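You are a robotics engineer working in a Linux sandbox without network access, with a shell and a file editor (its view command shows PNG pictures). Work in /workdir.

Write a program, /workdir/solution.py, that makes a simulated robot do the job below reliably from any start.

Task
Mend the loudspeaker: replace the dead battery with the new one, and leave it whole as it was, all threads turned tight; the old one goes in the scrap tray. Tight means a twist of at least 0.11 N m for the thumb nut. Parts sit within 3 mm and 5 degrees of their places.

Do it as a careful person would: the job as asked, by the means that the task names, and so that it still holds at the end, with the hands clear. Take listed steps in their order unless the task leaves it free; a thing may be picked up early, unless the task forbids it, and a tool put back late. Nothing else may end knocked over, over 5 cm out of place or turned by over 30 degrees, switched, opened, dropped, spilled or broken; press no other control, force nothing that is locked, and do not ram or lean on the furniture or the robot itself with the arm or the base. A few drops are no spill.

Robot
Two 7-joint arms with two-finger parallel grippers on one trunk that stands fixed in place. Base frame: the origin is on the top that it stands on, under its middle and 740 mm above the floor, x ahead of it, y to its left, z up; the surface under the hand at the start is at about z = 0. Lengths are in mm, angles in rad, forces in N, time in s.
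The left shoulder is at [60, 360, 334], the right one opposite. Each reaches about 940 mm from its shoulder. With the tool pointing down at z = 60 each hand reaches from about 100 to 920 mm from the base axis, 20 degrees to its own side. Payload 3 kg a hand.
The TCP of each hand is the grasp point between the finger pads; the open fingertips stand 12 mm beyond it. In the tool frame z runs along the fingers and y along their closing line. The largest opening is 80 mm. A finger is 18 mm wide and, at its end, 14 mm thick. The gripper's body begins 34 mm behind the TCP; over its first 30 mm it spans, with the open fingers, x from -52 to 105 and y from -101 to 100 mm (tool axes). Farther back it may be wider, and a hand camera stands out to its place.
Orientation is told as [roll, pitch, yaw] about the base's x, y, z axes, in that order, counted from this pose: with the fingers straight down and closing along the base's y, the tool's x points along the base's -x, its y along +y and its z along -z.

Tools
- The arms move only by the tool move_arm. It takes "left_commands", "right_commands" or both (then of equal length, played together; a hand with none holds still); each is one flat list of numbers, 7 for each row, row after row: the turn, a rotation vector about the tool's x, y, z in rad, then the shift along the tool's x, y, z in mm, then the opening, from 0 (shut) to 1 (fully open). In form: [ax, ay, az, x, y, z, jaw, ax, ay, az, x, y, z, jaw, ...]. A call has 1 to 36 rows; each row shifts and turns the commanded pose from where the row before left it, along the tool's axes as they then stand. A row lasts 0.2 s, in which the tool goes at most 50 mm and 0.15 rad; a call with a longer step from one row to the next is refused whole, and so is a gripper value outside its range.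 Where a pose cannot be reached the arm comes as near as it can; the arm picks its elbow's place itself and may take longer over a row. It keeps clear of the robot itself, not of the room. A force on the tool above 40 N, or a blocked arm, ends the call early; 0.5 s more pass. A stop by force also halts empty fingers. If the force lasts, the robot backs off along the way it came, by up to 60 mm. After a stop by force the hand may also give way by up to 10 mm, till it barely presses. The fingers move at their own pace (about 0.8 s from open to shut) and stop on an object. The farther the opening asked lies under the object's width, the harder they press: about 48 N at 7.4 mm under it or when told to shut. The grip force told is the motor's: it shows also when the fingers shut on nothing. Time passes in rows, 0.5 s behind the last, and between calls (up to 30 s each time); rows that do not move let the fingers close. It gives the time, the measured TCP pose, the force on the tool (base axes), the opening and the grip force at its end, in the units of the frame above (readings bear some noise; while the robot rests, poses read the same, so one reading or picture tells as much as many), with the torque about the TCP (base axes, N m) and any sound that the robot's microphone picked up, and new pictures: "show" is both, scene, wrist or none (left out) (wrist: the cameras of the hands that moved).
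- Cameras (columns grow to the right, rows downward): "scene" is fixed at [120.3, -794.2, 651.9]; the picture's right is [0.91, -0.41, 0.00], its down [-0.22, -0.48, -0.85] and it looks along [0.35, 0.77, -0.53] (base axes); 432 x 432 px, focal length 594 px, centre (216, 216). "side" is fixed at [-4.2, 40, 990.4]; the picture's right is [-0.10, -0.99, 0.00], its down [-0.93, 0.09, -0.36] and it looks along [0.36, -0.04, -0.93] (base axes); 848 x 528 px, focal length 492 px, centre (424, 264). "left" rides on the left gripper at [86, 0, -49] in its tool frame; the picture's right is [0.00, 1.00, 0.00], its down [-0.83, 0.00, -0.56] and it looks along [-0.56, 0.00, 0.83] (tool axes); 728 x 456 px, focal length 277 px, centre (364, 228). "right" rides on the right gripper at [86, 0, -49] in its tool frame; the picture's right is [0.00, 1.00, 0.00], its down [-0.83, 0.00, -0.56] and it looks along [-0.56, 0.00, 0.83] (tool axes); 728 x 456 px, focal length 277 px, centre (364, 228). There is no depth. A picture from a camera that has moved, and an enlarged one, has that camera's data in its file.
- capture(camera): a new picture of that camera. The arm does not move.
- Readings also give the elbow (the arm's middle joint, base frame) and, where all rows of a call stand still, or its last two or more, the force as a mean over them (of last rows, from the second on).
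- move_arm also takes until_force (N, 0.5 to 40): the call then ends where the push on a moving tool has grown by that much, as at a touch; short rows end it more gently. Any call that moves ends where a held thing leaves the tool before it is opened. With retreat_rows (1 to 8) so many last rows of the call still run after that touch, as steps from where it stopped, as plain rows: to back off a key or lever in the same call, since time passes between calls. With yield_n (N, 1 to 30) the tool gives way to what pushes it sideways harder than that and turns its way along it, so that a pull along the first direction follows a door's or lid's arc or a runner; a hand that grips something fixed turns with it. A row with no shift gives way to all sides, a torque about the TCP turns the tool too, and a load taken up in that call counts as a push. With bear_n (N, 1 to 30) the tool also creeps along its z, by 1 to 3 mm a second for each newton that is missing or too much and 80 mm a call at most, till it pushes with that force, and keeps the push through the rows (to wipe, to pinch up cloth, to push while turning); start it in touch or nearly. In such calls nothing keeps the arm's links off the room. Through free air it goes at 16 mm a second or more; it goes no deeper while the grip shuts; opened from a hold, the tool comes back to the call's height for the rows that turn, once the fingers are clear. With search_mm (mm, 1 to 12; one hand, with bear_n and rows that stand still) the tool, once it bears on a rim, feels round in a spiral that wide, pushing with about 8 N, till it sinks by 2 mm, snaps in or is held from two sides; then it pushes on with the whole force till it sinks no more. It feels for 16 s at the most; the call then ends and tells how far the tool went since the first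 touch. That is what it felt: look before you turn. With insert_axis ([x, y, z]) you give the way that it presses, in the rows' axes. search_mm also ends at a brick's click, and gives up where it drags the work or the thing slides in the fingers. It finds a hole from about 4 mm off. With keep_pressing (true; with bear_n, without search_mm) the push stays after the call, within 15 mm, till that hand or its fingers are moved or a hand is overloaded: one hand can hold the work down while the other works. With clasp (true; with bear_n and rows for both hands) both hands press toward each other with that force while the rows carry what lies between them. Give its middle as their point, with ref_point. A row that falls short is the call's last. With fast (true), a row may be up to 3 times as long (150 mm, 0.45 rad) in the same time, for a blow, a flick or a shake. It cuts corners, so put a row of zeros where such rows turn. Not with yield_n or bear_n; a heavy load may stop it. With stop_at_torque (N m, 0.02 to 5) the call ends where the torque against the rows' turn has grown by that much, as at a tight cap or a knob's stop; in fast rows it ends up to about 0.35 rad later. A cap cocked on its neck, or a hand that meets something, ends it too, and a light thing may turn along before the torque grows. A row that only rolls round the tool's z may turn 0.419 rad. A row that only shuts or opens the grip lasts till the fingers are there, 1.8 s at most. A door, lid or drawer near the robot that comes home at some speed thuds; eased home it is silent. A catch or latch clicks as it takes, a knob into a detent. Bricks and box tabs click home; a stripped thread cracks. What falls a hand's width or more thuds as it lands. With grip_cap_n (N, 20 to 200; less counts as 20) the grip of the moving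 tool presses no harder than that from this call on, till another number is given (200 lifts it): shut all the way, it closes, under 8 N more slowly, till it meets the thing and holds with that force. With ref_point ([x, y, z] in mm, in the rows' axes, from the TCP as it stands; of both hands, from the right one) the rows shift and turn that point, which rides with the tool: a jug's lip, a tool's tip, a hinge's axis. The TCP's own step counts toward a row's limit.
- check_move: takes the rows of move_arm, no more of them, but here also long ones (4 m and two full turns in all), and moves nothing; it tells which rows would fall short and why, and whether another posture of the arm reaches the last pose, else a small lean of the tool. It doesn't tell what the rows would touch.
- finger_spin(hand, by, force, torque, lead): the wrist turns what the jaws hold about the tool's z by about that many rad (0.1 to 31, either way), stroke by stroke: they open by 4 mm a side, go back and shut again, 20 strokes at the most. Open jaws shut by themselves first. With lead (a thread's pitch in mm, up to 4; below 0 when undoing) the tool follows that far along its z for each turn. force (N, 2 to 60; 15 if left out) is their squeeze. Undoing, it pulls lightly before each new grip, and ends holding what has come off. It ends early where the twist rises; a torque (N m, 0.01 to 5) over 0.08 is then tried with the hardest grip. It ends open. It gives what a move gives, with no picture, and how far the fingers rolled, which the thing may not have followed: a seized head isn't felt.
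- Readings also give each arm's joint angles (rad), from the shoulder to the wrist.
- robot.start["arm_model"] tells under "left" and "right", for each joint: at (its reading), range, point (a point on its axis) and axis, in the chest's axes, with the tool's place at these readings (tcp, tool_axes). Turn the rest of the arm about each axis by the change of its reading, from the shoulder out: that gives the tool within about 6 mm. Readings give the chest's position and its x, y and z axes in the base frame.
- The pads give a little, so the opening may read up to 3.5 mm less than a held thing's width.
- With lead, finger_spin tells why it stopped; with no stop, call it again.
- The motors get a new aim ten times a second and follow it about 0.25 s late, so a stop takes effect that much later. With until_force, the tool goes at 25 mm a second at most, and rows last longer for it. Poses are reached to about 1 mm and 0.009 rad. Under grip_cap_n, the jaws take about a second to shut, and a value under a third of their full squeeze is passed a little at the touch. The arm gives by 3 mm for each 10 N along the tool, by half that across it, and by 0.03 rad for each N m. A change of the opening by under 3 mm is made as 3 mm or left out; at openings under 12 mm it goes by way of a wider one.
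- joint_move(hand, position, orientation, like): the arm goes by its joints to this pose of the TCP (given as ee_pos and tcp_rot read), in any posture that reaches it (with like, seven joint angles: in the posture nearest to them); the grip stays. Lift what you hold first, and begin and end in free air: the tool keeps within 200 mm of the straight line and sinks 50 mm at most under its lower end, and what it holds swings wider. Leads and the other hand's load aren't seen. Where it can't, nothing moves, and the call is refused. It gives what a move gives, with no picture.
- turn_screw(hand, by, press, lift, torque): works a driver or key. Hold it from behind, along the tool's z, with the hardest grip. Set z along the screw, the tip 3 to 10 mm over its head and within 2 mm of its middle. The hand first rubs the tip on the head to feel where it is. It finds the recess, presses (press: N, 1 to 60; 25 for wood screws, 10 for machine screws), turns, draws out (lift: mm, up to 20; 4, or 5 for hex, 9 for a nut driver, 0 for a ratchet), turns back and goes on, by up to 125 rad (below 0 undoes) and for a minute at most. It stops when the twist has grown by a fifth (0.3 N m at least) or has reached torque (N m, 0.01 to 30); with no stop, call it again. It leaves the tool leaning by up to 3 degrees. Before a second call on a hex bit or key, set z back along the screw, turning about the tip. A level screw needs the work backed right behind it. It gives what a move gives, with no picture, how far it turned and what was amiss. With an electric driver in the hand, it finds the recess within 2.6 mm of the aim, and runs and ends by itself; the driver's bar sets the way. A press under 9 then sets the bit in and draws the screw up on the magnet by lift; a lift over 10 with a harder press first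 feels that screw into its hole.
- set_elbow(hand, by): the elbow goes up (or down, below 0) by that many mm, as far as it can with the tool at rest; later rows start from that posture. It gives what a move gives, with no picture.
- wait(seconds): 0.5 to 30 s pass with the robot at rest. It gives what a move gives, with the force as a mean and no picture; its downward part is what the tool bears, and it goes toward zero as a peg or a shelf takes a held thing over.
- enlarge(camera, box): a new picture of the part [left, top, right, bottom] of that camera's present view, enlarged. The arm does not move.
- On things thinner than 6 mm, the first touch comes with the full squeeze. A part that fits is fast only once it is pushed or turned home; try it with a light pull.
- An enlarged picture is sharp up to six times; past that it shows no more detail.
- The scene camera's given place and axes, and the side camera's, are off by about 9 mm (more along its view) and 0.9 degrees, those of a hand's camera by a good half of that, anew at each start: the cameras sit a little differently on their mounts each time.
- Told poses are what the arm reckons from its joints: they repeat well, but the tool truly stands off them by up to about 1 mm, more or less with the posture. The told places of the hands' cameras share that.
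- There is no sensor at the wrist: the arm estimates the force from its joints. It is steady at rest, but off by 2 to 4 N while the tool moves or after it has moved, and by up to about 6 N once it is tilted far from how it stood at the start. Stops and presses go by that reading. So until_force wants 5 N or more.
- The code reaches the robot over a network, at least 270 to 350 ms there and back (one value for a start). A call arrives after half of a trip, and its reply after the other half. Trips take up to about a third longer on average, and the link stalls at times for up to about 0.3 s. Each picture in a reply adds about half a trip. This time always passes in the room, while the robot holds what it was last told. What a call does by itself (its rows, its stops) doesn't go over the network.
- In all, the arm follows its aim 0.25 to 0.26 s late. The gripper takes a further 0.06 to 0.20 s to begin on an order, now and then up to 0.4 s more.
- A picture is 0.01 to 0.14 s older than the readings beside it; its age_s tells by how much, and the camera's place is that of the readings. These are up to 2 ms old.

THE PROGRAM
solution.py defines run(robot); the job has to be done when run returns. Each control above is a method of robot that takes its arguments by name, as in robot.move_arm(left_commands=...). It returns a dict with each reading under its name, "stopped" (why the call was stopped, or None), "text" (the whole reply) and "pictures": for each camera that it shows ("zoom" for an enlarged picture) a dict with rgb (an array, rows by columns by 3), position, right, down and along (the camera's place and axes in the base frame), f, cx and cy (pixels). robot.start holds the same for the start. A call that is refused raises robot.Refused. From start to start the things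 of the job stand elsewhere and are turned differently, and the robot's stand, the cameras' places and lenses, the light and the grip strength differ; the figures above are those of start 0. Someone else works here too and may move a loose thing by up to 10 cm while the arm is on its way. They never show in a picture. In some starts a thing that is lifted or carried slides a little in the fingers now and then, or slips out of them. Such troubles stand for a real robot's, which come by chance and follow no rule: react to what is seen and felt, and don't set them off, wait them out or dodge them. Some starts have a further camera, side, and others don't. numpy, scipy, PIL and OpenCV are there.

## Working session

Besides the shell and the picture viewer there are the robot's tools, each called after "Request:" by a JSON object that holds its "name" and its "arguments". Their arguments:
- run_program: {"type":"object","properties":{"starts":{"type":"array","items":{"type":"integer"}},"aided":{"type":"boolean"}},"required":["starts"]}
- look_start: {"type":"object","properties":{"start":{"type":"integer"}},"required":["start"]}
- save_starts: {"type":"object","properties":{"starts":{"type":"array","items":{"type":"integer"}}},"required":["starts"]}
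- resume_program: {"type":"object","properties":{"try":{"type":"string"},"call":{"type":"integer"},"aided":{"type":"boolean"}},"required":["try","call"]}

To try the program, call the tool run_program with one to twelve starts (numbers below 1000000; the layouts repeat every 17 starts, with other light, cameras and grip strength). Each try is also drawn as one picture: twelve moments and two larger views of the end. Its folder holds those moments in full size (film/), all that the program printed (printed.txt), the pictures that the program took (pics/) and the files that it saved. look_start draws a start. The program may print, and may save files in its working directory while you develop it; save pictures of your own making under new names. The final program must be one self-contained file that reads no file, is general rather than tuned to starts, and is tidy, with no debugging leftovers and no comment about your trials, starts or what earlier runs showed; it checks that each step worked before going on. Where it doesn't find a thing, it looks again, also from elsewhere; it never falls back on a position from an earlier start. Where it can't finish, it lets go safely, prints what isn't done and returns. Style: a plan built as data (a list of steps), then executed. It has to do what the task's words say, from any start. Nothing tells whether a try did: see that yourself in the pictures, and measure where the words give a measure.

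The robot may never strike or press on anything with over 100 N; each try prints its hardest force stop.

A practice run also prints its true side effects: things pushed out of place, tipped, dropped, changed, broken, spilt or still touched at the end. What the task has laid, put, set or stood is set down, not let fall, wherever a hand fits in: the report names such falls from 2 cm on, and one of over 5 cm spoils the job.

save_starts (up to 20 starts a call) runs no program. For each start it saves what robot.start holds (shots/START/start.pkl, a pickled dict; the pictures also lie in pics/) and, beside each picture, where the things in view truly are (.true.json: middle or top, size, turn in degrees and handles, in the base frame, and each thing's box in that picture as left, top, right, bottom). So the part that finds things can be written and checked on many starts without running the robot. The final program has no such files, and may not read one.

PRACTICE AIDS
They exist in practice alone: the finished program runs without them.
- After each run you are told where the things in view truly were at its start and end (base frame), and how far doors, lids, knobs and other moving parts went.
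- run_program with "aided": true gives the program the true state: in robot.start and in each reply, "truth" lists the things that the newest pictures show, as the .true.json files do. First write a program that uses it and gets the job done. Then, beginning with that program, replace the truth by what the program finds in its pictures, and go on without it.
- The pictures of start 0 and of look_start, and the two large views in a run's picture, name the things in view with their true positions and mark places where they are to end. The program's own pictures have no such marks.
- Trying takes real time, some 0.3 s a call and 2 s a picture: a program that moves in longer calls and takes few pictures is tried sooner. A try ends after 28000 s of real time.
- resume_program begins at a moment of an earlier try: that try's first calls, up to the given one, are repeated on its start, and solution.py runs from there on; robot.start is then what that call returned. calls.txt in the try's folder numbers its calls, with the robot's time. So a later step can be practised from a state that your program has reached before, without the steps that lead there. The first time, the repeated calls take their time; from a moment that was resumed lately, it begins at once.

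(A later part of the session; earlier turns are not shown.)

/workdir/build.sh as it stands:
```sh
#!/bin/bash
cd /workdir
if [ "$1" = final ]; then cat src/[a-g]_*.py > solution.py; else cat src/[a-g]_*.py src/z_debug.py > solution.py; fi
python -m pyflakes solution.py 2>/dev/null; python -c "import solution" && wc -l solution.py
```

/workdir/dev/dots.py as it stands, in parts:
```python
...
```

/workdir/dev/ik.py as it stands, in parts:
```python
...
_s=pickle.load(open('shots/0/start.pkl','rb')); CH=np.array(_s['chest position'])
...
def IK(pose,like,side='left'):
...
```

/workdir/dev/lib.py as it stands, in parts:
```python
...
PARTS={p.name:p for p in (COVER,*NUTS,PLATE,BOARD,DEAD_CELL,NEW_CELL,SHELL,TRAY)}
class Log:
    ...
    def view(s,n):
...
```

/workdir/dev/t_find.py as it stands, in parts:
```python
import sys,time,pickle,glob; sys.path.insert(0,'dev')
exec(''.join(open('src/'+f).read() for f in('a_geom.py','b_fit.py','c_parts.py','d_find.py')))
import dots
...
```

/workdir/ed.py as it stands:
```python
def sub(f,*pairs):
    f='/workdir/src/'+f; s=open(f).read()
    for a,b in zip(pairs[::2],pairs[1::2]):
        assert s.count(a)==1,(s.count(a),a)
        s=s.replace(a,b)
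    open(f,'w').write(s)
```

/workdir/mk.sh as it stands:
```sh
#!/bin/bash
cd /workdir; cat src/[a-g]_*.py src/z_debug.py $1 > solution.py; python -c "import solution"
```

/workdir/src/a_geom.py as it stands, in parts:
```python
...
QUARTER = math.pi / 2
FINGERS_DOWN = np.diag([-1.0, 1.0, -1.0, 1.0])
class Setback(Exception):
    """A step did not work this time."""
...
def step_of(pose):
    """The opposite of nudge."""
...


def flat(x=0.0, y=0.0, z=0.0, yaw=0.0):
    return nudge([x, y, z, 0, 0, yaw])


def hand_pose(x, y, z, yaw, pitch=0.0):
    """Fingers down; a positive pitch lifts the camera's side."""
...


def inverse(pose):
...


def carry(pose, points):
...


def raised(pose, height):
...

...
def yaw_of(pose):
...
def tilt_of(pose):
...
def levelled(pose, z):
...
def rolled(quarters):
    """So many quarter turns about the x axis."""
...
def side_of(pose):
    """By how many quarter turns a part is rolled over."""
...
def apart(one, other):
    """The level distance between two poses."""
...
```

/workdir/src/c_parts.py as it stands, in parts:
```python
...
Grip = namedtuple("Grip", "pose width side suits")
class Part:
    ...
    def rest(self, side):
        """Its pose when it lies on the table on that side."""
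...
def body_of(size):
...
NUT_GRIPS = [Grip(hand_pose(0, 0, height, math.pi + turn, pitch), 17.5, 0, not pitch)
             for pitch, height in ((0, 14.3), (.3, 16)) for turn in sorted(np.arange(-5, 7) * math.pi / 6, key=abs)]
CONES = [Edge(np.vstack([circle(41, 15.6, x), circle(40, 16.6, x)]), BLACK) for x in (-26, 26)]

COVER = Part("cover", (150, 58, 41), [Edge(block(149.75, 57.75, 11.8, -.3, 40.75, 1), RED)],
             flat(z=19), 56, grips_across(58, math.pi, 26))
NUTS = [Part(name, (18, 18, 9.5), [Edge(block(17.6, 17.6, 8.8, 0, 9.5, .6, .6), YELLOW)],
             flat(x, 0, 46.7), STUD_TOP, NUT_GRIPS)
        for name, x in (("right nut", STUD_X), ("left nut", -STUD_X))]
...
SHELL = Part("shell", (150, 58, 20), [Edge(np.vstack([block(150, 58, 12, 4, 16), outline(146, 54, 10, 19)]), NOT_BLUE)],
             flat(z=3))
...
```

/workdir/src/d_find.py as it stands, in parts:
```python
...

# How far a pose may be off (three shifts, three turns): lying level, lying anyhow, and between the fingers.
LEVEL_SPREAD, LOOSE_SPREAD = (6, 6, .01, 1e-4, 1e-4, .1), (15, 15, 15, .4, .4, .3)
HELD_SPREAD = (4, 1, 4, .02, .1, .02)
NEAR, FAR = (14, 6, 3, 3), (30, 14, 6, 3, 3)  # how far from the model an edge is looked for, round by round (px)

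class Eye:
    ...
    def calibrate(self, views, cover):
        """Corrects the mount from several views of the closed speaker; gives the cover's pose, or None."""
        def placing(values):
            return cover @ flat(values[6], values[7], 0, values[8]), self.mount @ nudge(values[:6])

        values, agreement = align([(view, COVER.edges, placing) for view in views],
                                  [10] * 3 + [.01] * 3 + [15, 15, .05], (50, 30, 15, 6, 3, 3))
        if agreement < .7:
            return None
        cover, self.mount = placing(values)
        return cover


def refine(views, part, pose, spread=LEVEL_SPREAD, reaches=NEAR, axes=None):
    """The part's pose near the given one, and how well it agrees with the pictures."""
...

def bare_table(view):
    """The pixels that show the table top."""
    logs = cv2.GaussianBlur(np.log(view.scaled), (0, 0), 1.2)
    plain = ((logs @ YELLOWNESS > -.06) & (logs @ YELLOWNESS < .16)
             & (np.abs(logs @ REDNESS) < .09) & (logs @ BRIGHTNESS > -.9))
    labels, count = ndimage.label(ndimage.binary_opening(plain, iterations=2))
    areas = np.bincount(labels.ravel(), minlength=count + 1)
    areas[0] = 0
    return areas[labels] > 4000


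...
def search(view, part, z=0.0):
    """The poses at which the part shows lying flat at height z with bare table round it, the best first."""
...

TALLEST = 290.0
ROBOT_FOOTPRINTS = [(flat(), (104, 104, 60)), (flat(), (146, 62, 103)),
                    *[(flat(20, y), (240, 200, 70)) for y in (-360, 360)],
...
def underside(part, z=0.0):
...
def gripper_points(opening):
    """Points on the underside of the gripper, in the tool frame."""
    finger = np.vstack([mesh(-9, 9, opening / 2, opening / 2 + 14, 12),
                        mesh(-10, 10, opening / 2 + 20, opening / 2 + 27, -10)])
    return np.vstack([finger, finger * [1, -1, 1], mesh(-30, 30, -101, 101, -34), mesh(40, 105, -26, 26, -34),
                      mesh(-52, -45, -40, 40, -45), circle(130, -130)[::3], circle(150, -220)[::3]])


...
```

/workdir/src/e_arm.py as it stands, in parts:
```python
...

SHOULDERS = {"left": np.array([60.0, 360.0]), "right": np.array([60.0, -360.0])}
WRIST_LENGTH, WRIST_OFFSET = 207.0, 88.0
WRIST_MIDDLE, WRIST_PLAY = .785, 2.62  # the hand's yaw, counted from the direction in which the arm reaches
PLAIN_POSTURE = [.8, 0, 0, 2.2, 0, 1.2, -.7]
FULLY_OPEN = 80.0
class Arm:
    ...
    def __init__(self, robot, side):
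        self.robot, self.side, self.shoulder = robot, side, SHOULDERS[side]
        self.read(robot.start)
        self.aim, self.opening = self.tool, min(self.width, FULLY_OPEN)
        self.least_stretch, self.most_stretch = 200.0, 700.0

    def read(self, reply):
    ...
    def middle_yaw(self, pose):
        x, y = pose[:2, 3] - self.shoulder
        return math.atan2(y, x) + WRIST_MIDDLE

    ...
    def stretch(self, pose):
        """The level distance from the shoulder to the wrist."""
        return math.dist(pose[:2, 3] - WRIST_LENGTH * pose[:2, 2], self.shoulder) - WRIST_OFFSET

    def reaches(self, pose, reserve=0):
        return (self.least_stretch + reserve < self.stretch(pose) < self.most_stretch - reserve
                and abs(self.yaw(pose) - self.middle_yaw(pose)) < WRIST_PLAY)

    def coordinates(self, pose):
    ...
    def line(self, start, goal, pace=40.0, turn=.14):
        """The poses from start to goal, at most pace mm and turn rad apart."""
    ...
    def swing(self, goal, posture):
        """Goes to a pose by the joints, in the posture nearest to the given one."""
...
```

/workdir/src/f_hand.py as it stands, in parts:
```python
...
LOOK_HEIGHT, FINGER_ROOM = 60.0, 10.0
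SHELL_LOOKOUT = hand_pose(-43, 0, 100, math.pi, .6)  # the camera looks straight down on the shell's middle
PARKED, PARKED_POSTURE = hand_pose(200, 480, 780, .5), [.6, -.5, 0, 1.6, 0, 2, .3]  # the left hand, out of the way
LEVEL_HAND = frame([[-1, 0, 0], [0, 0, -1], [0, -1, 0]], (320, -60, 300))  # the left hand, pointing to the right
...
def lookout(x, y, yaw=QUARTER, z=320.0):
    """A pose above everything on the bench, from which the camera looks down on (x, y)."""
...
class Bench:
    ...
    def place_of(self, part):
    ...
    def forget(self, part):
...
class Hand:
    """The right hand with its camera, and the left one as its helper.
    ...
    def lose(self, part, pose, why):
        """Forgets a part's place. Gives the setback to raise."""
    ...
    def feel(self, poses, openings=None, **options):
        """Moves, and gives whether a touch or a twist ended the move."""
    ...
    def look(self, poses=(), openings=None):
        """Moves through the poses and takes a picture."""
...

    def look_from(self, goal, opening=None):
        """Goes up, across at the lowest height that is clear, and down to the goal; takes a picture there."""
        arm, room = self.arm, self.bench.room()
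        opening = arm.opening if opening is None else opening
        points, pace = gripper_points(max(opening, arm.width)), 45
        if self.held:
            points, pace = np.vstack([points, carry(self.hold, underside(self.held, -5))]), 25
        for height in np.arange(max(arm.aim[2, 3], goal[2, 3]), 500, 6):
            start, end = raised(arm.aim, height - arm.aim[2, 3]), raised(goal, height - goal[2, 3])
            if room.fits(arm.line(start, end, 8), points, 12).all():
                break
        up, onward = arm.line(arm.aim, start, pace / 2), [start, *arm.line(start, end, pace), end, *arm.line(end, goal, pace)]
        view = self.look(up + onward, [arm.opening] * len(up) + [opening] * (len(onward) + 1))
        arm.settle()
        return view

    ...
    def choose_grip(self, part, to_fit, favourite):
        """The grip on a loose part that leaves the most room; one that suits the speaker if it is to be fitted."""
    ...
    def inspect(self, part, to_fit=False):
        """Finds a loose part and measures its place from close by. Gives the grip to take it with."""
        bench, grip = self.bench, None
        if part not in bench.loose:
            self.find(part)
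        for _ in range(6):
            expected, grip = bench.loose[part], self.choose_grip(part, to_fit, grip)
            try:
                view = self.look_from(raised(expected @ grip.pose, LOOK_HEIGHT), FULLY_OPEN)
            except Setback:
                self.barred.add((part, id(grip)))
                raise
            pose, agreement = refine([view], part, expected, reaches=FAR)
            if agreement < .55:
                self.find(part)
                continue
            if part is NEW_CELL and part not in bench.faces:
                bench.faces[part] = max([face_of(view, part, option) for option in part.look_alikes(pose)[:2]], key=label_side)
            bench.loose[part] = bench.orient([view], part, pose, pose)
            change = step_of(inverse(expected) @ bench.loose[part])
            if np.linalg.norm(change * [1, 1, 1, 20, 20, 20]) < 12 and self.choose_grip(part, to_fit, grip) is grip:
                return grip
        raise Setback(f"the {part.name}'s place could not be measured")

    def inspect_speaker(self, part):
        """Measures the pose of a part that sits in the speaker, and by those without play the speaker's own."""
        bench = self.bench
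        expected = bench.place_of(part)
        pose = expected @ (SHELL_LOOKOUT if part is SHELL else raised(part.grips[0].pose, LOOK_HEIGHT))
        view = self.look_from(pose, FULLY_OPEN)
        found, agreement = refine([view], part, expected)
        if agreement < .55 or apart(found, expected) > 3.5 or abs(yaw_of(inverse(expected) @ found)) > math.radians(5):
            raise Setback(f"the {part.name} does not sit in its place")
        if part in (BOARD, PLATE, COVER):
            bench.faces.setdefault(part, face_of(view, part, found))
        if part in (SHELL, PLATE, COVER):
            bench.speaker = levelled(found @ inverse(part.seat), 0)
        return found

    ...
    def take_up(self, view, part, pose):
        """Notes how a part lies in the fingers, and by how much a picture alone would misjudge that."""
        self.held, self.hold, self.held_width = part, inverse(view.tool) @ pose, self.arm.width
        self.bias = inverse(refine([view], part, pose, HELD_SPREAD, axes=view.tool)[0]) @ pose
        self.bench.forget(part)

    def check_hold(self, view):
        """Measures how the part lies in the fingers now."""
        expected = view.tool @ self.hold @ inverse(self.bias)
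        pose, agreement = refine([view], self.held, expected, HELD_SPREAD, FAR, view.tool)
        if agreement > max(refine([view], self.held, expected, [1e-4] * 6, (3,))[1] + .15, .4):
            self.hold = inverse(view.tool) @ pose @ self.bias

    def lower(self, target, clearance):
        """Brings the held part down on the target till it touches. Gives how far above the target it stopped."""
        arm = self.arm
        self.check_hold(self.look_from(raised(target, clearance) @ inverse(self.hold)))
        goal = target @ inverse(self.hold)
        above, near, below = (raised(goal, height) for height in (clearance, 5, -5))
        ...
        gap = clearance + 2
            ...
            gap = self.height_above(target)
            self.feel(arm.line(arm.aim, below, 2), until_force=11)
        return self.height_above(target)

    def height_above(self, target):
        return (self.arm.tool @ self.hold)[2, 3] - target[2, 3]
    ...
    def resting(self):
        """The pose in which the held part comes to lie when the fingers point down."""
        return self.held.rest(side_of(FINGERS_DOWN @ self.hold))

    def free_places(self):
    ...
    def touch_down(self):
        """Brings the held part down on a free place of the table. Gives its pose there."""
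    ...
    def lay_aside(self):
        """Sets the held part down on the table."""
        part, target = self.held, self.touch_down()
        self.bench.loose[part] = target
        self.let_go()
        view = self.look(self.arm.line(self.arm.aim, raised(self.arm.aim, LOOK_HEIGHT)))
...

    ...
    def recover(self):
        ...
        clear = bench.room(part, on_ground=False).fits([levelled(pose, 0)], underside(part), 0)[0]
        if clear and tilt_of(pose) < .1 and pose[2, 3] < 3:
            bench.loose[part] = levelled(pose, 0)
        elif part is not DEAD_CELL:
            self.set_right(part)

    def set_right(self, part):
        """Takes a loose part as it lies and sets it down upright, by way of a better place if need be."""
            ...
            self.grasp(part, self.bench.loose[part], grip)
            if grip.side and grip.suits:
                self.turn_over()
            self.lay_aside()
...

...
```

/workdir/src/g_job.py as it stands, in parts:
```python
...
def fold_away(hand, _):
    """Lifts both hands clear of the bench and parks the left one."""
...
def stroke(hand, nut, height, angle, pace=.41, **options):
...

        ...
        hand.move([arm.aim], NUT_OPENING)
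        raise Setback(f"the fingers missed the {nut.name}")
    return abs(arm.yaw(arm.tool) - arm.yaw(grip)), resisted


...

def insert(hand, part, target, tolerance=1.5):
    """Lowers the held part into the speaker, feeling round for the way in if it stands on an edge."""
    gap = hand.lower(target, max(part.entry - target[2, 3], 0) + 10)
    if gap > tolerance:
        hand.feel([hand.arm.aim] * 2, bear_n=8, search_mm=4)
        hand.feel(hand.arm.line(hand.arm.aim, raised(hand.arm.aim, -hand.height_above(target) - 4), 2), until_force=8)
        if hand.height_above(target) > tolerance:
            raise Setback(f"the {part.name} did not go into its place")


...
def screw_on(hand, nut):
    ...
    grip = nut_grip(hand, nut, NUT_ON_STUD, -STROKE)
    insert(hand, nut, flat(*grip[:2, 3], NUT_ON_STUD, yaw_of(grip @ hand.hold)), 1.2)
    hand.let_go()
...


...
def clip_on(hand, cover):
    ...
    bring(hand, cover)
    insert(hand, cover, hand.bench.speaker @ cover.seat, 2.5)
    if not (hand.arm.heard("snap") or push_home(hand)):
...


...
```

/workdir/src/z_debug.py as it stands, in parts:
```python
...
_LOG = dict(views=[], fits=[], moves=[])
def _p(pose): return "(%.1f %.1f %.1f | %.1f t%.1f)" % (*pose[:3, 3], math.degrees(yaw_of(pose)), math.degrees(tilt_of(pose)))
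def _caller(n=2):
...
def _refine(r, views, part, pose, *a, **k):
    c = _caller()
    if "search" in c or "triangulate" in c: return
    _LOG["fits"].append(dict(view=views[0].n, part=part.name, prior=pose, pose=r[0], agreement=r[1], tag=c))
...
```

```bash
cd /workdir && cat > dev/q.py <<'EOF'
exec(open('dev/lib.py').read())
from collections import defaultdict
R=defaultdict(list)
for d in sorted(glob.glob('runs/025*')+glob.glob('runs/031*')):
    L=Log(d[5:])
    for f in L.fits:
        if f['tag'].endswith('inspect_speaker') and f['part'] in('shell','dead battery','new battery','board'):
            v=L.view(f['view']); t=[o for o in v.truth if 'shell' in o['name']]
            if not t or (t[0].get('tilt') or 0)>1: continue
            t=t[0]
            p,a=refine([v],SHELL,flat(*t['centre'][:2],3,math.radians(t['yaw']))@flat(1,-1.5,0,.01)); R[f['part']].append([*(p[:2,3]-t['centre'][:2]),np.degrees(yaw_of(p))-t['yaw'],a])
for k,r in R.items():
    r=np.array(r); print(k,len(r),'mean',r.mean(0).round(2),'sd',r.std(0).round(2),'max',np.abs(r[:,:3]).max(0).round(2),'amin',r[:,3].min().round(2))
EOF
python dev/q.py
cat > dev/q.py <<'EOF'
exec(open('dev/ik.py').read().split("if __name__")[0])
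RG=np.array(_s['arm_model']['right']['range']); print(RG.T)
for x,y in ((318,230),(268,230),(318,180)):
  for sh,z,p in ((-43,100,.6),(-30,100,.45),(-15,100,.3),(0,110,0)):
    pose=flat(x,y,3,-QUARTER)@hand_pose(sh,0,z,math.pi,p)
    q,e=IK(pose,np.array(PLAIN_POSTURE),'right'); print(x,y,p,q.round(2),round(e,1),round(math.dist(pose[:2,3]-207*pose[:2,2],(60,-360))-88))
EOF
python dev/q.py
```

```text
board 33 mean [-1.62  0.02 -0.11  0.59] sd [0.33 0.45 0.12 0.01] max [2.54 1.2  0.41] amin 0.57
dead battery 18 mean [ 0.07 -0.63  0.02  0.82] sd [0.33 0.89 0.2  0.04] max [0.88 1.93 0.39] amin 0.76
shell 65 mean [ 0.06 -0.02 -0.02  1.  ] sd [0.39 0.4  0.15 0.01] max [1.72 0.73 0.32] amin 0.97
new battery 16 mean [ 0.14 -0.95 -0.03  0.83] sd [0.28 1.18 0.18 0.03] max [0.62 2.96 0.37] amin 0.76
[[-2.86234 -1.72788 -2.86234  0.10472 -2.86234 -0.57596 -3.64774]
 [ 2.86234  1.72788  2.86234  3.03687  2.86234  3.12414  2.07694]]
318 230 0.6 [ 1.27  1.29 -0.09  0.56 -0.11  1.87 -0.35] 0.1 705
318 230 0.45 [ 1.23  0.94 -0.01  1.17 -0.14  1.45 -0.3 ] 0.0 667
318 230 0.3 [ 1.18  0.77  0.02  1.48 -0.13  1.17 -0.31] 0.0 626
318 230 0 [ 1.1   0.58  0.06  1.85 -0.05  0.72 -0.38] 0.0 556
268 230 0.6 [ 1.32  1.11 -0.03  0.87 -0.13  1.74 -0.26] 0.0 690
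268 230 0.45 [ 1.27  0.88  0.01  1.29 -0.14  1.41 -0.23] 0.0 652
268 230 0.3 [ 1.23  0.72  0.04  1.57 -0.13  1.14 -0.24] 0.0 610
268 230 0 [ 1.16  0.53  0.08  1.93 -0.06  0.69 -0.3 ] 0.0 538
318 180 0.6 [ 1.24  0.93 -0.03  1.2  -0.18  1.58 -0.31] 0.0 658
318 180 0.45 [ 1.19  0.77  0.    1.49 -0.17  1.31 -0.3 ] 0.0 621
318 180 0.3 [ 1.14  0.64  0.03  1.72 -0.15  1.07 -0.31] 0.0 580
318 180 0 [ 1.06  0.47  0.07  2.04 -0.05  0.64 -0.41] 0.0 510
```

```bash
cd /workdir && cat > dev/x3.py <<'EOF'
def _run(robot):
    hand = Hand(robot); _LOG["hand"] = hand; arm = hand.arm
    fold_away(hand, None)
    hand.look_from(lookout(330, 70, z=360)); arm.swing(arm.tool, PLAIN_POSTURE)
    def chk(poses):
        steps = [step_of(inverse(a) @ b) for a, b in zip([arm.aim, *poses], poses)]
        return robot.check_move(right_commands=np.round([[*s[3:], *s[:3], 1] for s in steps], 6).ravel().tolist())
    first = True
    for yaw in (0, 90, 180, 250):
        print("yaw", yaw)
        for y in range(150, 460, 30):
            row = []
            for x in range(160, 350, 30):
                a = math.radians(yaw)
                r = chk([hand_pose(330, 70, 360, (a + QUARTER) / 2)] + [hand_pose(x, y, z, a) for z in (360, 200, 100, 15)])
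                t = r["text"]
                if first or (x, y) == (190, 330): print("   ", list(r), repr(t[:600])); first = False
                import re
                m = re.search(r"row (\d)", t)
                row.append("  . " if not m else " %s%s " % (m.group(1), "o" if "other arm" in t else "b" if "body" in t else "s" if "stretched" in t else "?"))
            print("%4d" % y, "".join(row))
EOF
./mk.sh dev/x3.py
```

```text
(no output)
```

Request:
{"name": "run_program", "arguments": {"starts": [56], "aided": true}}

```text
start 56: the program ran to its end; ended at 121 s after 312 calls; force stops 0; side effects: none; picture: runs/032_start56/film.png
truly, at the start (base frame, mm): new battery middle [151.0, 48.0, 5.0], turned 158.0 degrees; grille cover middle [318.0, 230.0, 40.0], turned -90.0 degrees; scrap tray top [264.0, -37.0, 4.0], turned 177.0 degrees; leaflet middle [561.0, 303.0, 133.0], turned -95.0 degrees; power bank sleeve middle [468.0, -225.0, 41.0], turned -90.0 degrees; speaker back shell middle [318.0, 230.0, 28.0], turned -90.0 degrees
truly, at the end (base frame, mm): new battery middle [151.0, 48.0, 5.0], turned 158.0 degrees; grille cover middle [318.0, 230.0, 40.0], turned -90.0 degrees; scrap tray top [264.0, -37.0, 4.0], turned 177.0 degrees; scrap tray middle [264.0, -37.0, 12.0], turned -3.0 degrees; round cell middle [258.0, -180.0, 36.0], turned -90.0 degrees; speaker back shell middle [318.0, 230.0, 28.0], turned -90.0 degrees; round cell middle [258.0, -214.0, 36.0], turned -90.0 degrees; power bank sleeve middle [468.0, -225.0, 41.0], turned -90.0 degrees; leaflet middle [561.0, 303.0, 133.0], turned -95.0 degrees
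 cpu 1
```

```bash
cd /workdir && cut -c1-700 runs/032*/out.txt | tail -n +5
```

```text
yaw 0
    ['stopped', 'text', 'right hand would fall short', 'truth', 'pictures'] 'right hand would fall short: row 3, 4, 5 (row 3: the arm would meet the other arm; short by 140.0 mm and 0.0 rad; another posture of the arm reaches the last pose)'
 150  3o   .   .   .   .   .   . 
 180  3o   .   .   .   .   .   . 
 210  2o  3o  3o   .   .   .   . 
 240  2o  2o  3o  3o   .   .   . 
 270  2o  2o  2o  3o   .   .   . 
 300  2o  2o  2o  3o   .   .   . 
    ['stopped', 'text', 'right hand would fall short', 'truth', 'pictures'] 'right hand would fall short: row 2, 3, 4, 5 (row 2: the arm would meet the other arm; short by 72.0 mm and 0.209 rad; no clear posture reaches the last pose from here)'
 330  2o  2o  2o  3o  4o   .   . 
 360  2o  2o  3o  3o  3o   .   . 
 390  2o  2o  3o  2s  2s  2s  2s 
 420  2o  2s  2s  2s  2s  2s  2s 
 450  2o  2s  2s  2s  2s  2s  2s 
yaw 90
 150   .   .   .   .   .   .   . 
 180   .   .   .   .   .   .   . 
 210  2o  3o  3o   .   .   .   . 
 240  2o  2o  2o  3o   .   .   . 
 270  2o  2o  2o  3o   .   .   . 
 300  2o  2o  2o  3o   .   .   . 
    ['stopped', 'text', 'right hand would fall short', 'truth', 'pictures'] 'right hand would fall short: row 2, 3, 4, 5 (row 2: the arm would meet the other arm; short by 97.0 mm and 0.0 rad; no clear posture reaches the last pose from here)'
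 330  2o  2o  2o  3o   .   .   . 
 360  2o  2o  2o  3o  4o   .  2s 
 390  2o  2o  3o  2s  2s  2s  2s 
 420  2o  2o  2s  2s  2s  2s  2s 
 450  2o  2s  2s  2s  2s  2s  2s 
yaw 180
 150  3o   .   .   .   .   .   . 
 180  3o   .   .   .   .   .   . 
 210  2o  3o   .   .   .   .   . 
 240  2o  3o   .   .   .   .   . 
 270  2o  2o   .   .   .   .   . 
 300  2o  2o  3o   .   .   .   . 
    ['stopped', 'text', 'right hand would fall short', 'truth', 'pictures'] 'right hand would fall short: row 3, 4, 5 (row 3: the arm would meet the other arm; short by 155.0 mm and 0.0 rad; no clear posture reaches the last pose from here; it does with the tool turned by [0.0, 0.524, 0.0] rad about the base axes)'
 330  2o  3o  3o  3o   .   .   . 
 360  2o  3o  3o  3o  4o   .  2s 
 390  2o  3o  3o  2s  2s  2s  2s 
 420  2s  2s  2s  2s  2s  2s  2s 
 450  2s  2s  2s  2s  2s  2s  2s 
yaw 250
 150   .   .   .   .   .   .   . 
 180  2o  3o  3o   .   .   .   . 
 210  2o  2o  2o   .   .   .   . 
 240  2o  2o  2o  3o   .   .   . 
 270  2o  2o  2o  3o   .   .   . 
 300  2o  2o  2o  3o   .   .   . 
    ['stopped', 'text', 'right hand would fall short', 'truth', 'pictures'] 'right hand would fall short: row 2, 3, 4, 5 (row 2: the arm would meet the other arm; short by 70.0 mm and 0.332 rad; no clear posture reaches the last pose from here)'
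 330  2o  2o  3o  3o   .   .   . 
 360  2o  3o  3o  3o  4o   .  2s 
 390  2o  3o  3o  2s  2s  2s  2s 
 420  2o  2s  2s  2s  2s  2s  2s 
 450  2s  2s  2s  2s  2s  2s  2s 
```

```bash
cd /workdir && cat > /tmp/e3.py <<'EOF'
from ed import sub
sub('e_arm.py',
'''SHOULDERS = {"left": np.array([60.0, 360.0]), "right": np.array([60.0, -360.0])}
WRIST_LENGTH, WRIST_OFFSET = 207.0, 88.0
''','''SHOULDERS = {"left": np.array([60.0, 360.0, 334.0]), "right": np.array([60.0, -360.0, 334.0])}
WRIST_LENGTH, WRIST_OFFSET, SHOULDER_ROOM = 207.0, 88.0, 205.0
''',
'self.least_stretch, self.most_stretch = 200.0, 700.0','self.least_stretch, self.most_stretch = 230.0, 710.0',
'x, y = pose[:2, 3] - self.shoulder\n','x, y, _ = pose[:3, 3] - self.shoulder\n',
'''        """The level distance from the shoulder to the wrist."""
        return math.dist(pose[:2, 3] - WRIST_LENGTH * pose[:2, 2], self.shoulder) - WRIST_OFFSET

    def reaches(self, pose, reserve=0):
        return (self.least_stretch + reserve < self.stretch(pose) < self.most_stretch - reserve
                and abs(self.yaw(pose) - self.middle_yaw(pose)) < WRIST_PLAY)
''','''        """The distance from the shoulder to the wrist."""
        x, y, z = carry(inverse(pose), self.shoulder)
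        return math.hypot(math.hypot(x, y) - WRIST_OFFSET, z + WRIST_LENGTH)

    def reaches(self, pose, reserve=0):
        wrist = pose[:2, 3] - WRIST_LENGTH * pose[:2, 2]
        return (self.least_stretch + reserve < self.stretch(pose) < self.most_stretch - reserve
                and math.dist(wrist, self.shoulder[:2] * [1, -1]) > SHOULDER_ROOM + reserve
                and abs(self.yaw(pose) - self.middle_yaw(pose)) < WRIST_PLAY)
''')
sub('c_parts.py',
'''             for pitch, height in ((0, 14.3), (.3, 16)) for turn in sorted(np.arange(-5, 7) * math.pi / 6, key=abs)]
''','''             for pitch, height in ((0, 14.3), (.3, 16)) for turn in sorted(np.arange(-5, 7) * math.pi / 6, key=abs)]
NUT_GRIPS += [Grip(flat(z=4.75) @ rolled(-side) @ hand_pose(0, 0, 10, turn, pitch), 17.5, side, True)
              for side in (1, 3) for pitch in (0, -.3) for turn in (QUARTER, -QUARTER)]
''')
sub('d_find.py',
'''HELD_SPREAD = (4, 1, 4, .02, .1, .02)
''','''HELD_SPREAD, HELD_NUT_SPREAD = (4, 1, 4, .02, .1, .02), (.1, .5, 4, .001, .001, .001)
''',
'''def bare_table(view):
''','''def refine_held(view, part, pose, reaches=NEAR):
    """Like refine, for a part that can only slide between the fingers. A nut is too small to show a tilt."""
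    return refine([view], part, pose, HELD_NUT_SPREAD if part in NUTS else HELD_SPREAD, reaches, view.tool)


def bare_table(view):
''')
sub('f_hand.py',
'''SHELL_LOOKOUT = hand_pose(-43, 0, 100, math.pi, .6)  # the camera looks straight down on the shell's middle
''','''SHELL_LOOKOUTS = [hand_pose(-43, 0, 100, math.pi, .6), hand_pose(-30, 0, 100, math.pi, .45)]  # camera above the middle
''',
'''            points, pace = np.vstack([points, carry(self.hold, underside(self.held, -5))]), 25
        for height in np.arange(max(arm.aim[2, 3], goal[2, 3]), 500, 6):
            start, end = raised(arm.aim, height - arm.aim[2, 3]), raised(goal, height - goal[2, 3])
''','''            points, pace = np.vstack([points, carry(self.hold, body_of(self.held.size)) + [0, 0, self.slide_room()],
                                      carry(self.hold, underside(self.held)) + [0, 0, self.slide_room()]]), 25
        for height in np.arange(min(max(arm.aim[2, 3], goal[2, 3]), 130), 500, 6):
            start, end = (raised(pose, max(height - pose[2, 3], 0)) for pose in (arm.aim, goal))
''',
'''    def look_from(self, goal, opening=None):
''','''    def slide_room(self):
        """The room to keep under the held part: as far as it can slide before it leaves the fingers, and some more."""
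        return FINGERTIP - carry(self.hold, body_of(self.held.size))[:, 2].min() + 5

    def look_from(self, goal, opening=None):
''',
'''        pose = expected @ (SHELL_LOOKOUT if part is SHELL else raised(part.grips[0].pose, LOOK_HEIGHT))
        view = self.look_from(pose, FULLY_OPEN)
''','''        poses = SHELL_LOOKOUTS if part is SHELL else [raised(part.grips[0].pose, LOOK_HEIGHT)]
        view = self.look_from(max([expected @ pose for pose in poses], key=lambda pose: self.arm.reaches(pose, 20)), FULLY_OPEN)
''',
'''        self.bias = inverse(refine([view], part, pose, HELD_SPREAD, axes=view.tool)[0]) @ pose
''','''        bias = inverse(refine_held(view, part, pose)[0]) @ pose
        self.bias = bias if size_of(bias) < 2 else flat()
''',
'refine([view], self.held, expected, HELD_SPREAD, FAR, view.tool)','refine_held(view, self.held, expected, (50, *FAR))',
'''            change = step_of(inverse(expected) @ bench.loose[part])
            if np.linalg.norm(change * [1, 1, 1, 20, 20, 20]) < 12 and self.choose_grip(part, to_fit, grip) is grip:
''','''            if size_of(inverse(expected) @ bench.loose[part]) < 12 and self.choose_grip(part, to_fit, grip) is grip:
''',
'''        arm = self.arm
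        self.check_hold(self.look_from(raised(target, clearance) @ inverse(self.hold)))
''','''        arm, clearance = self.arm, max(clearance, self.slide_room())
        self.check_hold(self.look_from(raised(target, clearance) @ inverse(self.hold)))
''',
'''            self.feel(arm.line(arm.aim, below, 2), until_force=11)
        return''','''            self.feel(arm.line(arm.aim, below, 2), until_force=11)
        if self.height_above(target) > 1.5:
            self.check_hold(self.look())
        return''',
'''        """The pose in which the held part comes to lie when the fingers point down."""
        return self.held.rest(side_of(FINGERS_DOWN @ self.hold))
''','''        """The pose in which to set the held part down: as it hangs, but a nut that lay on its side is tipped."""
        side = side_of(FINGERS_DOWN @ self.hold)
        return self.held.rest(side + .48 * round(self.hold[1, 0]) * (side % 2))
''',
'''        part, target = self.held, self.touch_down()
        self.bench.loose[part] = target
''','''        part, target = self.held, self.touch_down()
        self.bench.loose[part] = target = levelled(target, 0) if .1 < abs(target[2, 2]) < .9 else target
''',
'''            if grip.side and grip.suits:
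''','''            if grip.side and grip.suits and part not in NUTS:
''',
'''        if clear and tilt_of(pose) < .1 and pose[2, 3] < 3:
            bench.loose[part] = levelled(pose, 0)
''','''        if clear and tilt_of(pose) < .1 and pose[2, 3] < 3:
            bench.loose[part] = levelled(pose, 0)
        elif part in NUTS and apart(pose, bench.speaker @ part.seat) < 3 and tilt_of(pose) < .3:
            bench.forget(part)
            bench.stack.append(part)
''')
sub('a_geom.py',
'''def flat(x=0.0''','''def size_of(change):
    """A measure in mm for a change of pose; a turn counts as seen 25 mm from its axis."""
    return float(np.linalg.norm(step_of(change) * [1, 1, 1, 25, 25, 25]))


def flat(x=0.0''')
sub('d_find.py','''TALLEST = 290.0
''','''TALLEST, FINGERTIP = 290.0, 12.0
''','opening / 2 + 14, 12),','opening / 2 + 14, FINGERTIP),')
sub('g_job.py',
'''        raise Setback(f"the fingers missed the {nut.name}")
''','''        raise hand.lose(nut, hand.bench.place_of(nut), "is not on its stud")
''',
'''def insert(hand, part, target, tolerance=1.5):
    """Lowers the held part into the speaker, feeling round for the way in if it stands on an edge."""
    gap = hand.lower(target, max(part.entry - target[2, 3], 0) + 10)
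    if gap > tolerance:
        hand.feel([hand.arm.aim] * 2, bear_n=8, search_mm=4)
        hand.feel(hand.arm.line(hand.arm.aim, raised(hand.arm.aim, -hand.height_above(target) - 4), 2), until_force=8)
        if hand.height_above(target) > tolerance:
            raise Setback(f"the {part.name} did not go into its place")
''','''def insert(hand, part, target, snug=1.5, allowed=1.5):
    """Lowers the held part into the speaker, feeling round for the way in if it stands on an edge."""
    arm = hand.arm
    if hand.lower(target, max(part.entry - target[2, 3], 0) + hand.slide_room() + 2) > snug:
        hand.feel([arm.aim] * 2, bear_n=8, search_mm=4)
        hand.feel(arm.line(arm.aim, raised(arm.aim, -hand.height_above(target) - 4), 2), until_force=8)
    if not -2.5 < hand.height_above(target) < allowed:
        raise Setback(f"the {part.name} did not go into its place")
''',
'yaw_of(grip @ hand.hold)), 1.2)','yaw_of(grip @ hand.hold)), 1.2, 2.5)',
'hand.bench.speaker @ cover.seat, 2.5)','hand.bench.speaker @ cover.seat, 2.5, 2.5)')
sub('z_debug.py','''    c = _caller()
''','''    c = _caller().replace(">refine_held", "")
''')
EOF
python /tmp/e3.py; ./build.sh
cat > dev/q.py <<'EOF'
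exec(open('dev/lib.py').read())
from collections import defaultdict
R=defaultdict(list); C=defaultdict(list)
for d in sorted(glob.glob('runs/025*')+glob.glob('runs/031*')):
    L=Log(d[5:]); seen=set()
    for f in L.fits:
        part=PARTS[f['part']]
        if f['tag'].endswith('take_up'):
            v=L.view(f['view']); pose=f['prior']; bias=inverse(refine_held(v,part,pose)[0])@pose; R[part.name[-5:]].append(size_of(bias)); hold=inverse(v.tool)@pose
            if size_of(bias)>2: bias=flat()
        if f['tag'].endswith('check_hold') and f['view'] not in seen:
            seen.add(f['view']); v=L.view(f['view']); e=v.tool@hold@inverse(bias)
            p,a=refine_held(v,part,e,(50,*FAR)); b=refine([v],part,e,[1e-4]*6,(3,))[1]
            s=step_of(inverse(v.tool)@p@inverse(e)@v.tool); C[part.name[-5:]].append([*s[:3],*np.degrees(s[3:]),a,b])
            if a>max(b+.15,.4) or a<.4: print(d[5:],f['view'],part.name,s[:3].round(1),np.degrees(s[3:]).round(1),round(a,2),round(b,2))
for k in R: print(k,len(R[k]),'bias',np.percentile(R[k],[50,90,100]).round(2),'check sd',np.percentile(np.abs(C[k])[:,:6],90,axis=0).round(2),'agr',np.percentile(np.array(C[k])[:,6],[0,50]).round(2))
EOF
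python dev/q.py
```

```text
1459 solution.py
025_start39 24 left nut [0.  0.  0.3] [ 0. -0.  0.] 0.63 0.46
025_start41 24 left nut [-0.  0. -0.] [-0. -0.  0.] 0.36 0.36
025_start41 46 new battery [-3.6 -0.1  0.1] [0.2 4.5 1.1] 0.78 0.62
025_start43 40 dead battery [-0.6  0.1  3.4] [-0.  -0.4 -0.4] 0.5 0.04
025_start43 46 new battery [-3.7 -0.2  0.4] [-0.7  5.1 -0.9] 0.94 0.54
025_start43 70 right nut [ 0.  -0.2  1.7] [ 0. -0. -0.] 0.77 0.1
025_start47 40 dead battery [ 1.6  0.1 -4.5] [ -0.3 -13.5  -0.4] 0.27 0.26
031_start51 17 right nut [0.  0.2 0.1] [-0. -0. -0.] 0.54 0.38
031_start52 40 dead battery [-1.4 -0.1  3.6] [ 0.2 -0.9 -0.1] 0.64 0.05
031_start52 53 board [-0.1 -0.   3.4] [ 0.1  0.3 -0.2] 0.68 0.0
031_start53 74 left nut [ 0.  -0.1  0.3] [-0. -0. -0.] 0.72 0.54
031_start53 79 cover [ 1.1 -0.1 20.6] [1.4 4.5 0. ] 0.95 0.04
031_start53 80 cover [ 1.3 -0.1 20.6] [ 1.4  5.6 -0. ] 0.97 0.02
031_start54 40 dead battery [-0.6  0.1  0.5] [ 0.1 -0.1  0.1] 0.33 0.33
031_start54 59 driver plate [ 1.7 -0.1 -0.3] [-0.3 -0.5  0. ] 0.73 0.45
031_start58 48 new battery [-3.1  0.1 -1.8] [-0.1  8.3 -0.3] 0.8 0.64
031_start58 76 left nut [ 0.  -0.1  5.4] [0. 0. 0.] 0.21 0.0
031_start60 46 new battery [-2.3  0.1 -0.7] [-0.3  3.8 -0.2] 0.84 0.68
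cover 34 bias [0.17 0.34 0.81] check sd [0.03 0.04 0.05 0.16 0.11 0.05] agr [0.86 0.93]
t nut 68 bias [0.07 0.19 0.39] check sd [0.02 0.16 0.22 0.   0.   0.  ] agr [0.21 0.77]
plate 35 bias [0.26 0.49 0.81] check sd [0.2  0.03 0.17 0.15 0.16 0.09] agr [0.47 0.87]
board 33 bias [0.77 1.16 1.65] check sd [0.35 0.22 0.09 0.18 0.32 0.27] agr [0.66 0.78]
ttery 40 bias [0.39 3.12 3.93] check sd [1.7  0.16 1.15 0.28 3.93 0.41] agr [0.27 0.75]
```

```bash
cd /workdir && sed -i 's/^from collections import defaultdict/from collections import defaultdict\nHELD_SPREAD=eval(sys.argv[1])/; s/if size_of(bias)>2: bias=flat()/pass/' dev/q.py; python dev/q.py "(.3,.3,4,.005,.005,.005)" > /tmp/o1 & python dev/q.py "(.1,.3,4,.002,.002,.002)" > /tmp/o2; wait; cat /tmp/o1; echo; cat /tmp/o2; grep -A3 -B3 "v59 driver" runs/031_start54/out.txt | cut -c1-200; nproc
```

```text
025_start39 24 left nut [0.  0.  0.3] [ 0. -0.  0.] 0.63 0.46
025_start41 24 left nut [-0.  0. -0.] [-0. -0.  0.] 0.36 0.36
025_start43 40 dead battery [-0.  0.  3.] [ 0.  -0.1 -0.2] 0.47 0.04
025_start43 70 right nut [ 0.  -0.2  1.7] [ 0. -0. -0.] 0.77 0.1
025_start47 40 dead battery [-0.1  0.   0.1] [ 0.  0. -0.] 0.26 0.26
031_start51 17 right nut [0.  0.2 0.1] [-0. -0. -0.] 0.54 0.38
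031_start52 40 dead battery [-0.4 -0.   2.7] [ 0.  -0.2 -0.1] 0.55 0.05
031_start52 53 board [-0.2 -0.1  3.5] [ 0.1  0.2 -0.2] 0.71 0.0
031_start53 74 left nut [ 0.  -0.1  0.3] [-0. -0. -0.] 0.72 0.54
031_start53 79 cover [ 0.2  0.1 17.1] [-0.   0.3 -0.1] 0.17 0.03
031_start53 80 cover [ 0.1  0.1 15.9] [-0.   0.1  0. ] 0.12 0.02
031_start54 40 dead battery [-0.1  0.1  0.1] [0.  0.1 0. ] 0.34 0.34
031_start54 59 driver plate [ 1.7 -0.1 -0.3] [-0.  -0.5  0. ] 0.73 0.45
031_start58 76 left nut [ 0.  -0.1  5.4] [0. 0. 0.] 0.21 0.0
cover 34 bias [0.13 0.31 0.37] check sd [0.03 0.03 0.05 0.1  0.1  0.05] agr [0.12 0.92]
t nut 68 bias [0.07 0.19 0.39] check sd [0.02 0.16 0.22 0.   0.   0.  ] agr [0.21 0.77]
plate 35 bias [0.25 0.45 0.79] check sd [0.19 0.03 0.16 0.08 0.13 0.07] agr [0.47 0.88]
board 33 bias [0.68 1.02 1.34] check sd [0.25 0.14 0.1  0.1  0.17 0.16] agr [0.66 0.78]
ttery 40 bias [0.13 0.52 1.1 ] check sd [0.36 0.1  0.32 0.09 0.21 0.13] agr [0.26 0.71]

025_start39 24 left nut [0.  0.  0.3] [ 0. -0.  0.] 0.63 0.46
025_start41 24 left nut [-0.  0. -0.] [-0. -0.  0.] 0.36 0.36
025_start41 62 driver plate [ 0.5 -0.1 -0.2] [-0.1  0.   0. ] 0.96 0.68
025_start43 40 dead battery [0. 0. 3.] [ 0.  -0.  -0.1] 0.46 0.04
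025_start43 70 right nut [ 0.  -0.2  1.7] [ 0. -0. -0.] 0.77 0.1
025_start47 40 dead battery [-0. -0. -0.] [ 0.  0. -0.] 0.26 0.26
031_start51 17 right nut [0.  0.2 0.1] [-0. -0. -0.] 0.54 0.38
031_start52 40 dead battery [-0.1  0.   2.5] [ 0. -0. -0.] 0.55 0.05
031_start52 53 board [-0.3 -0.4  3.7] [ 0.1  0.1 -0. ] 0.72 0.0
031_start53 74 left nut [ 0.  -0.1  0.3] [-0. -0. -0.] 0.72 0.54
031_start53 79 cover [ 0.   0.1 16.4] [-0.  0. -0.] 0.16 0.03
031_start53 80 cover [-0.   0.1 15.3] [ 0.  0. -0.] 0.14 0.02
031_start54 40 dead battery [-0.   0.1  0.1] [ 0.   0.1 -0. ] 0.35 0.34
031_start58 76 left nut [ 0.  -0.1  5.4] [0. 0. 0.] 0.21 0.0
cover 34 bias [0.13 0.3  0.38] check sd [0.02 0.07 0.05 0.04 0.07 0.05] agr [0.14 0.92]
t nut 68 bias [0.07 0.19 0.39] check sd [0.02 0.16 0.22 0.   0.   0.  ] agr [0.21 0.77]
plate 35 bias [0.21 0.37 0.48] check sd [0.16 0.04 0.14 0.04 0.09 0.05] agr [0.45 0.88]
board 33 bias [0.43 0.55 0.71] check sd [0.2  0.29 0.26 0.09 0.11 0.07] agr [0.66 0.78]
ttery 40 bias [0.05 0.12 0.19] check sd [0.08 0.11 0.2  0.03 0.09 0.03] agr [0.26 0.69]
     fit v58 driver plate (490.8 -115.0 -0.0 | -89.3 t0.0) -> (490.6 -114.4 -0.0 | -89.3 t0.0) a0.54 TRUE [491.0, -116.0] -89.0 0 z0.0
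     fit v58 driver plate (490.6 -114.4 -0.0 | -89.3 t0.0) -> (490.6 -114.6 0.1 | -89.3 t0.4) a0.55 TRUE [491.0, -116.0] -89.0 0 z0.0
#131 t483 fit>insert>lower>look_from>look (318.1 128.8 73.4 | 90.0 t0.4) d[-0.0, 0.2, -0.0] F[0.2, 0.6, 0.3] Tz0.07 w45.4 q0.1
     fit v59 driver plate (318.1 130.0 52.1 | -89.9 t0.5) -> (318.1 128.5 52.4 | -89.9 t0.2) a0.73 TRUE [318.0, 129.0] -90.0 0 z52.0
     fit v59 driver plate (318.1 130.0 52.1 | -89.9 t0.5) -> (318.1 130.0 52.1 | -89.9 t0.5) a0.45 TRUE [318.0, 129.0] -90.0 0 z52.0
#132 t487 fit>insert>lower (318.6 130.3 51.9 | 90.0 t0.6) d[0.6, -0.0, 5.0] F[-0.5, -1.9, 0.9] Tz0.16 w45.4 q0.1 stopped in row 14: TOUCH
     gap 0.0
#133 t489 fit>leave>let_go (318.3 129.9 51.8 | 90.0 t1.0) d[0.3, -0.4, -0.1] F[-0.3, -1.9, 0.7] Tz0.19 w55.5 q0.1
2
```

```bash
cd /workdir && cat > /tmp/e4.py <<'EOF'
from ed import sub
sub('d_find.py',
'''# How far a pose may be off (three shifts, three turns): lying level, lying anyhow, and between the fingers.
''','''# How far a pose may be off (three shifts, three turns): lying level or anyhow; slid or twisted between the fingers.
''',
'''HELD_SPREAD, HELD_NUT_SPREAD = (4, 1, 4, .02, .1, .02), (.1, .5, 4, .001, .001, .001)
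NEAR, FAR = (14, 6, 3, 3), (30, 14, 6, 3, 3)  # how far from the model an edge is looked for, round by round (px)
''','''SLIDE_SPREAD, TWIST_SPREAD = (.3, .3, 4, .005, .005, .005), (4, 1, 4, .02, .1, .02)
# How far from the model an edge is looked for, round by round (px).
NEAR, FAR, VERY_FAR = (14, 6, 3, 3), (30, 14, 6, 3, 3), (50, 30, 14, 6, 3, 3)
''',
'''def refine_held(view, part, pose, reaches=NEAR):
    """Like refine, for a part that can only slide between the fingers. A nut is too small to show a tilt."""
    return refine([view], part, pose, HELD_NUT_SPREAD if part in NUTS else HELD_SPREAD, reaches, view.tool)


''','',
'[15, 15, .05], (50, 30, 15, 6, 3, 3))','[15, 15, .05], VERY_FAR)')
sub('f_hand.py',
'''        bias = inverse(refine_held(view, part, pose)[0]) @ pose
        self.bias = bias if size_of(bias) < 2 else flat()
''','''        self.bias = inverse(refine([view], part, pose, SLIDE_SPREAD, axes=view.tool)[0]) @ pose
''',
'''        pose, agreement = refine_held(view, self.held, expected, (50, *FAR))
        if agreement > max(''','''        pose, agreement = refine([view], self.held, expected, SLIDE_SPREAD, VERY_FAR, view.tool)
        if agreement < .3:
            pose, agreement = refine([view], self.held, expected, TWIST_SPREAD, VERY_FAR, view.tool)
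        if agreement > max(''')
EOF
python /tmp/e4.py; ./build.sh
cat > dev/x4.py <<'EOF'
# self-made drops, for practising the recovery
import random
_lf = Hand.look_from
_R = {}
def _drop_from(hand, goal, opening=None):
    c = _caller()
    if hand.held and c.endswith("lower") and _R["left"] and hand.held.name.split()[-1] in _R["which"] and _R["rng"].random() < _R["p"]:
        _R["left"] -= 1
        arm = hand.arm; old = hand.look
        def look(poses=(), openings=None):
            hand.look = old
            top = max(p[2, 3] for p in poses); ks = [k for k, p in enumerate(poses) if p[2, 3] > top - 1]; k = _R["rng"].choice(ks)
            print("While DROPPING", hand.held.name, _p(poses[k] @ hand.hold))
            o = [0] * (k + 1) + [min(arm.width + 8, 80)] * 3 + [0] * len(poses)
            poses = list(poses) + [poses[-1]] * 6
            return old(poses, o[:len(poses) + 1])
        hand.look = look
    return _lf(hand, goal, opening)
Hand.look_from = _drop_from
_run0 = _run
def _run(robot):
    _R.update(rng=random.Random(int(robot.start["pictures"]["right"]["rgb"].sum())), left=3, p=.3, which=("nut", "cover", "plate", "board", "battery"))
    _run0(robot)
EOF
./build.sh
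```

```text
1456 solution.py
1456 solution.py
```

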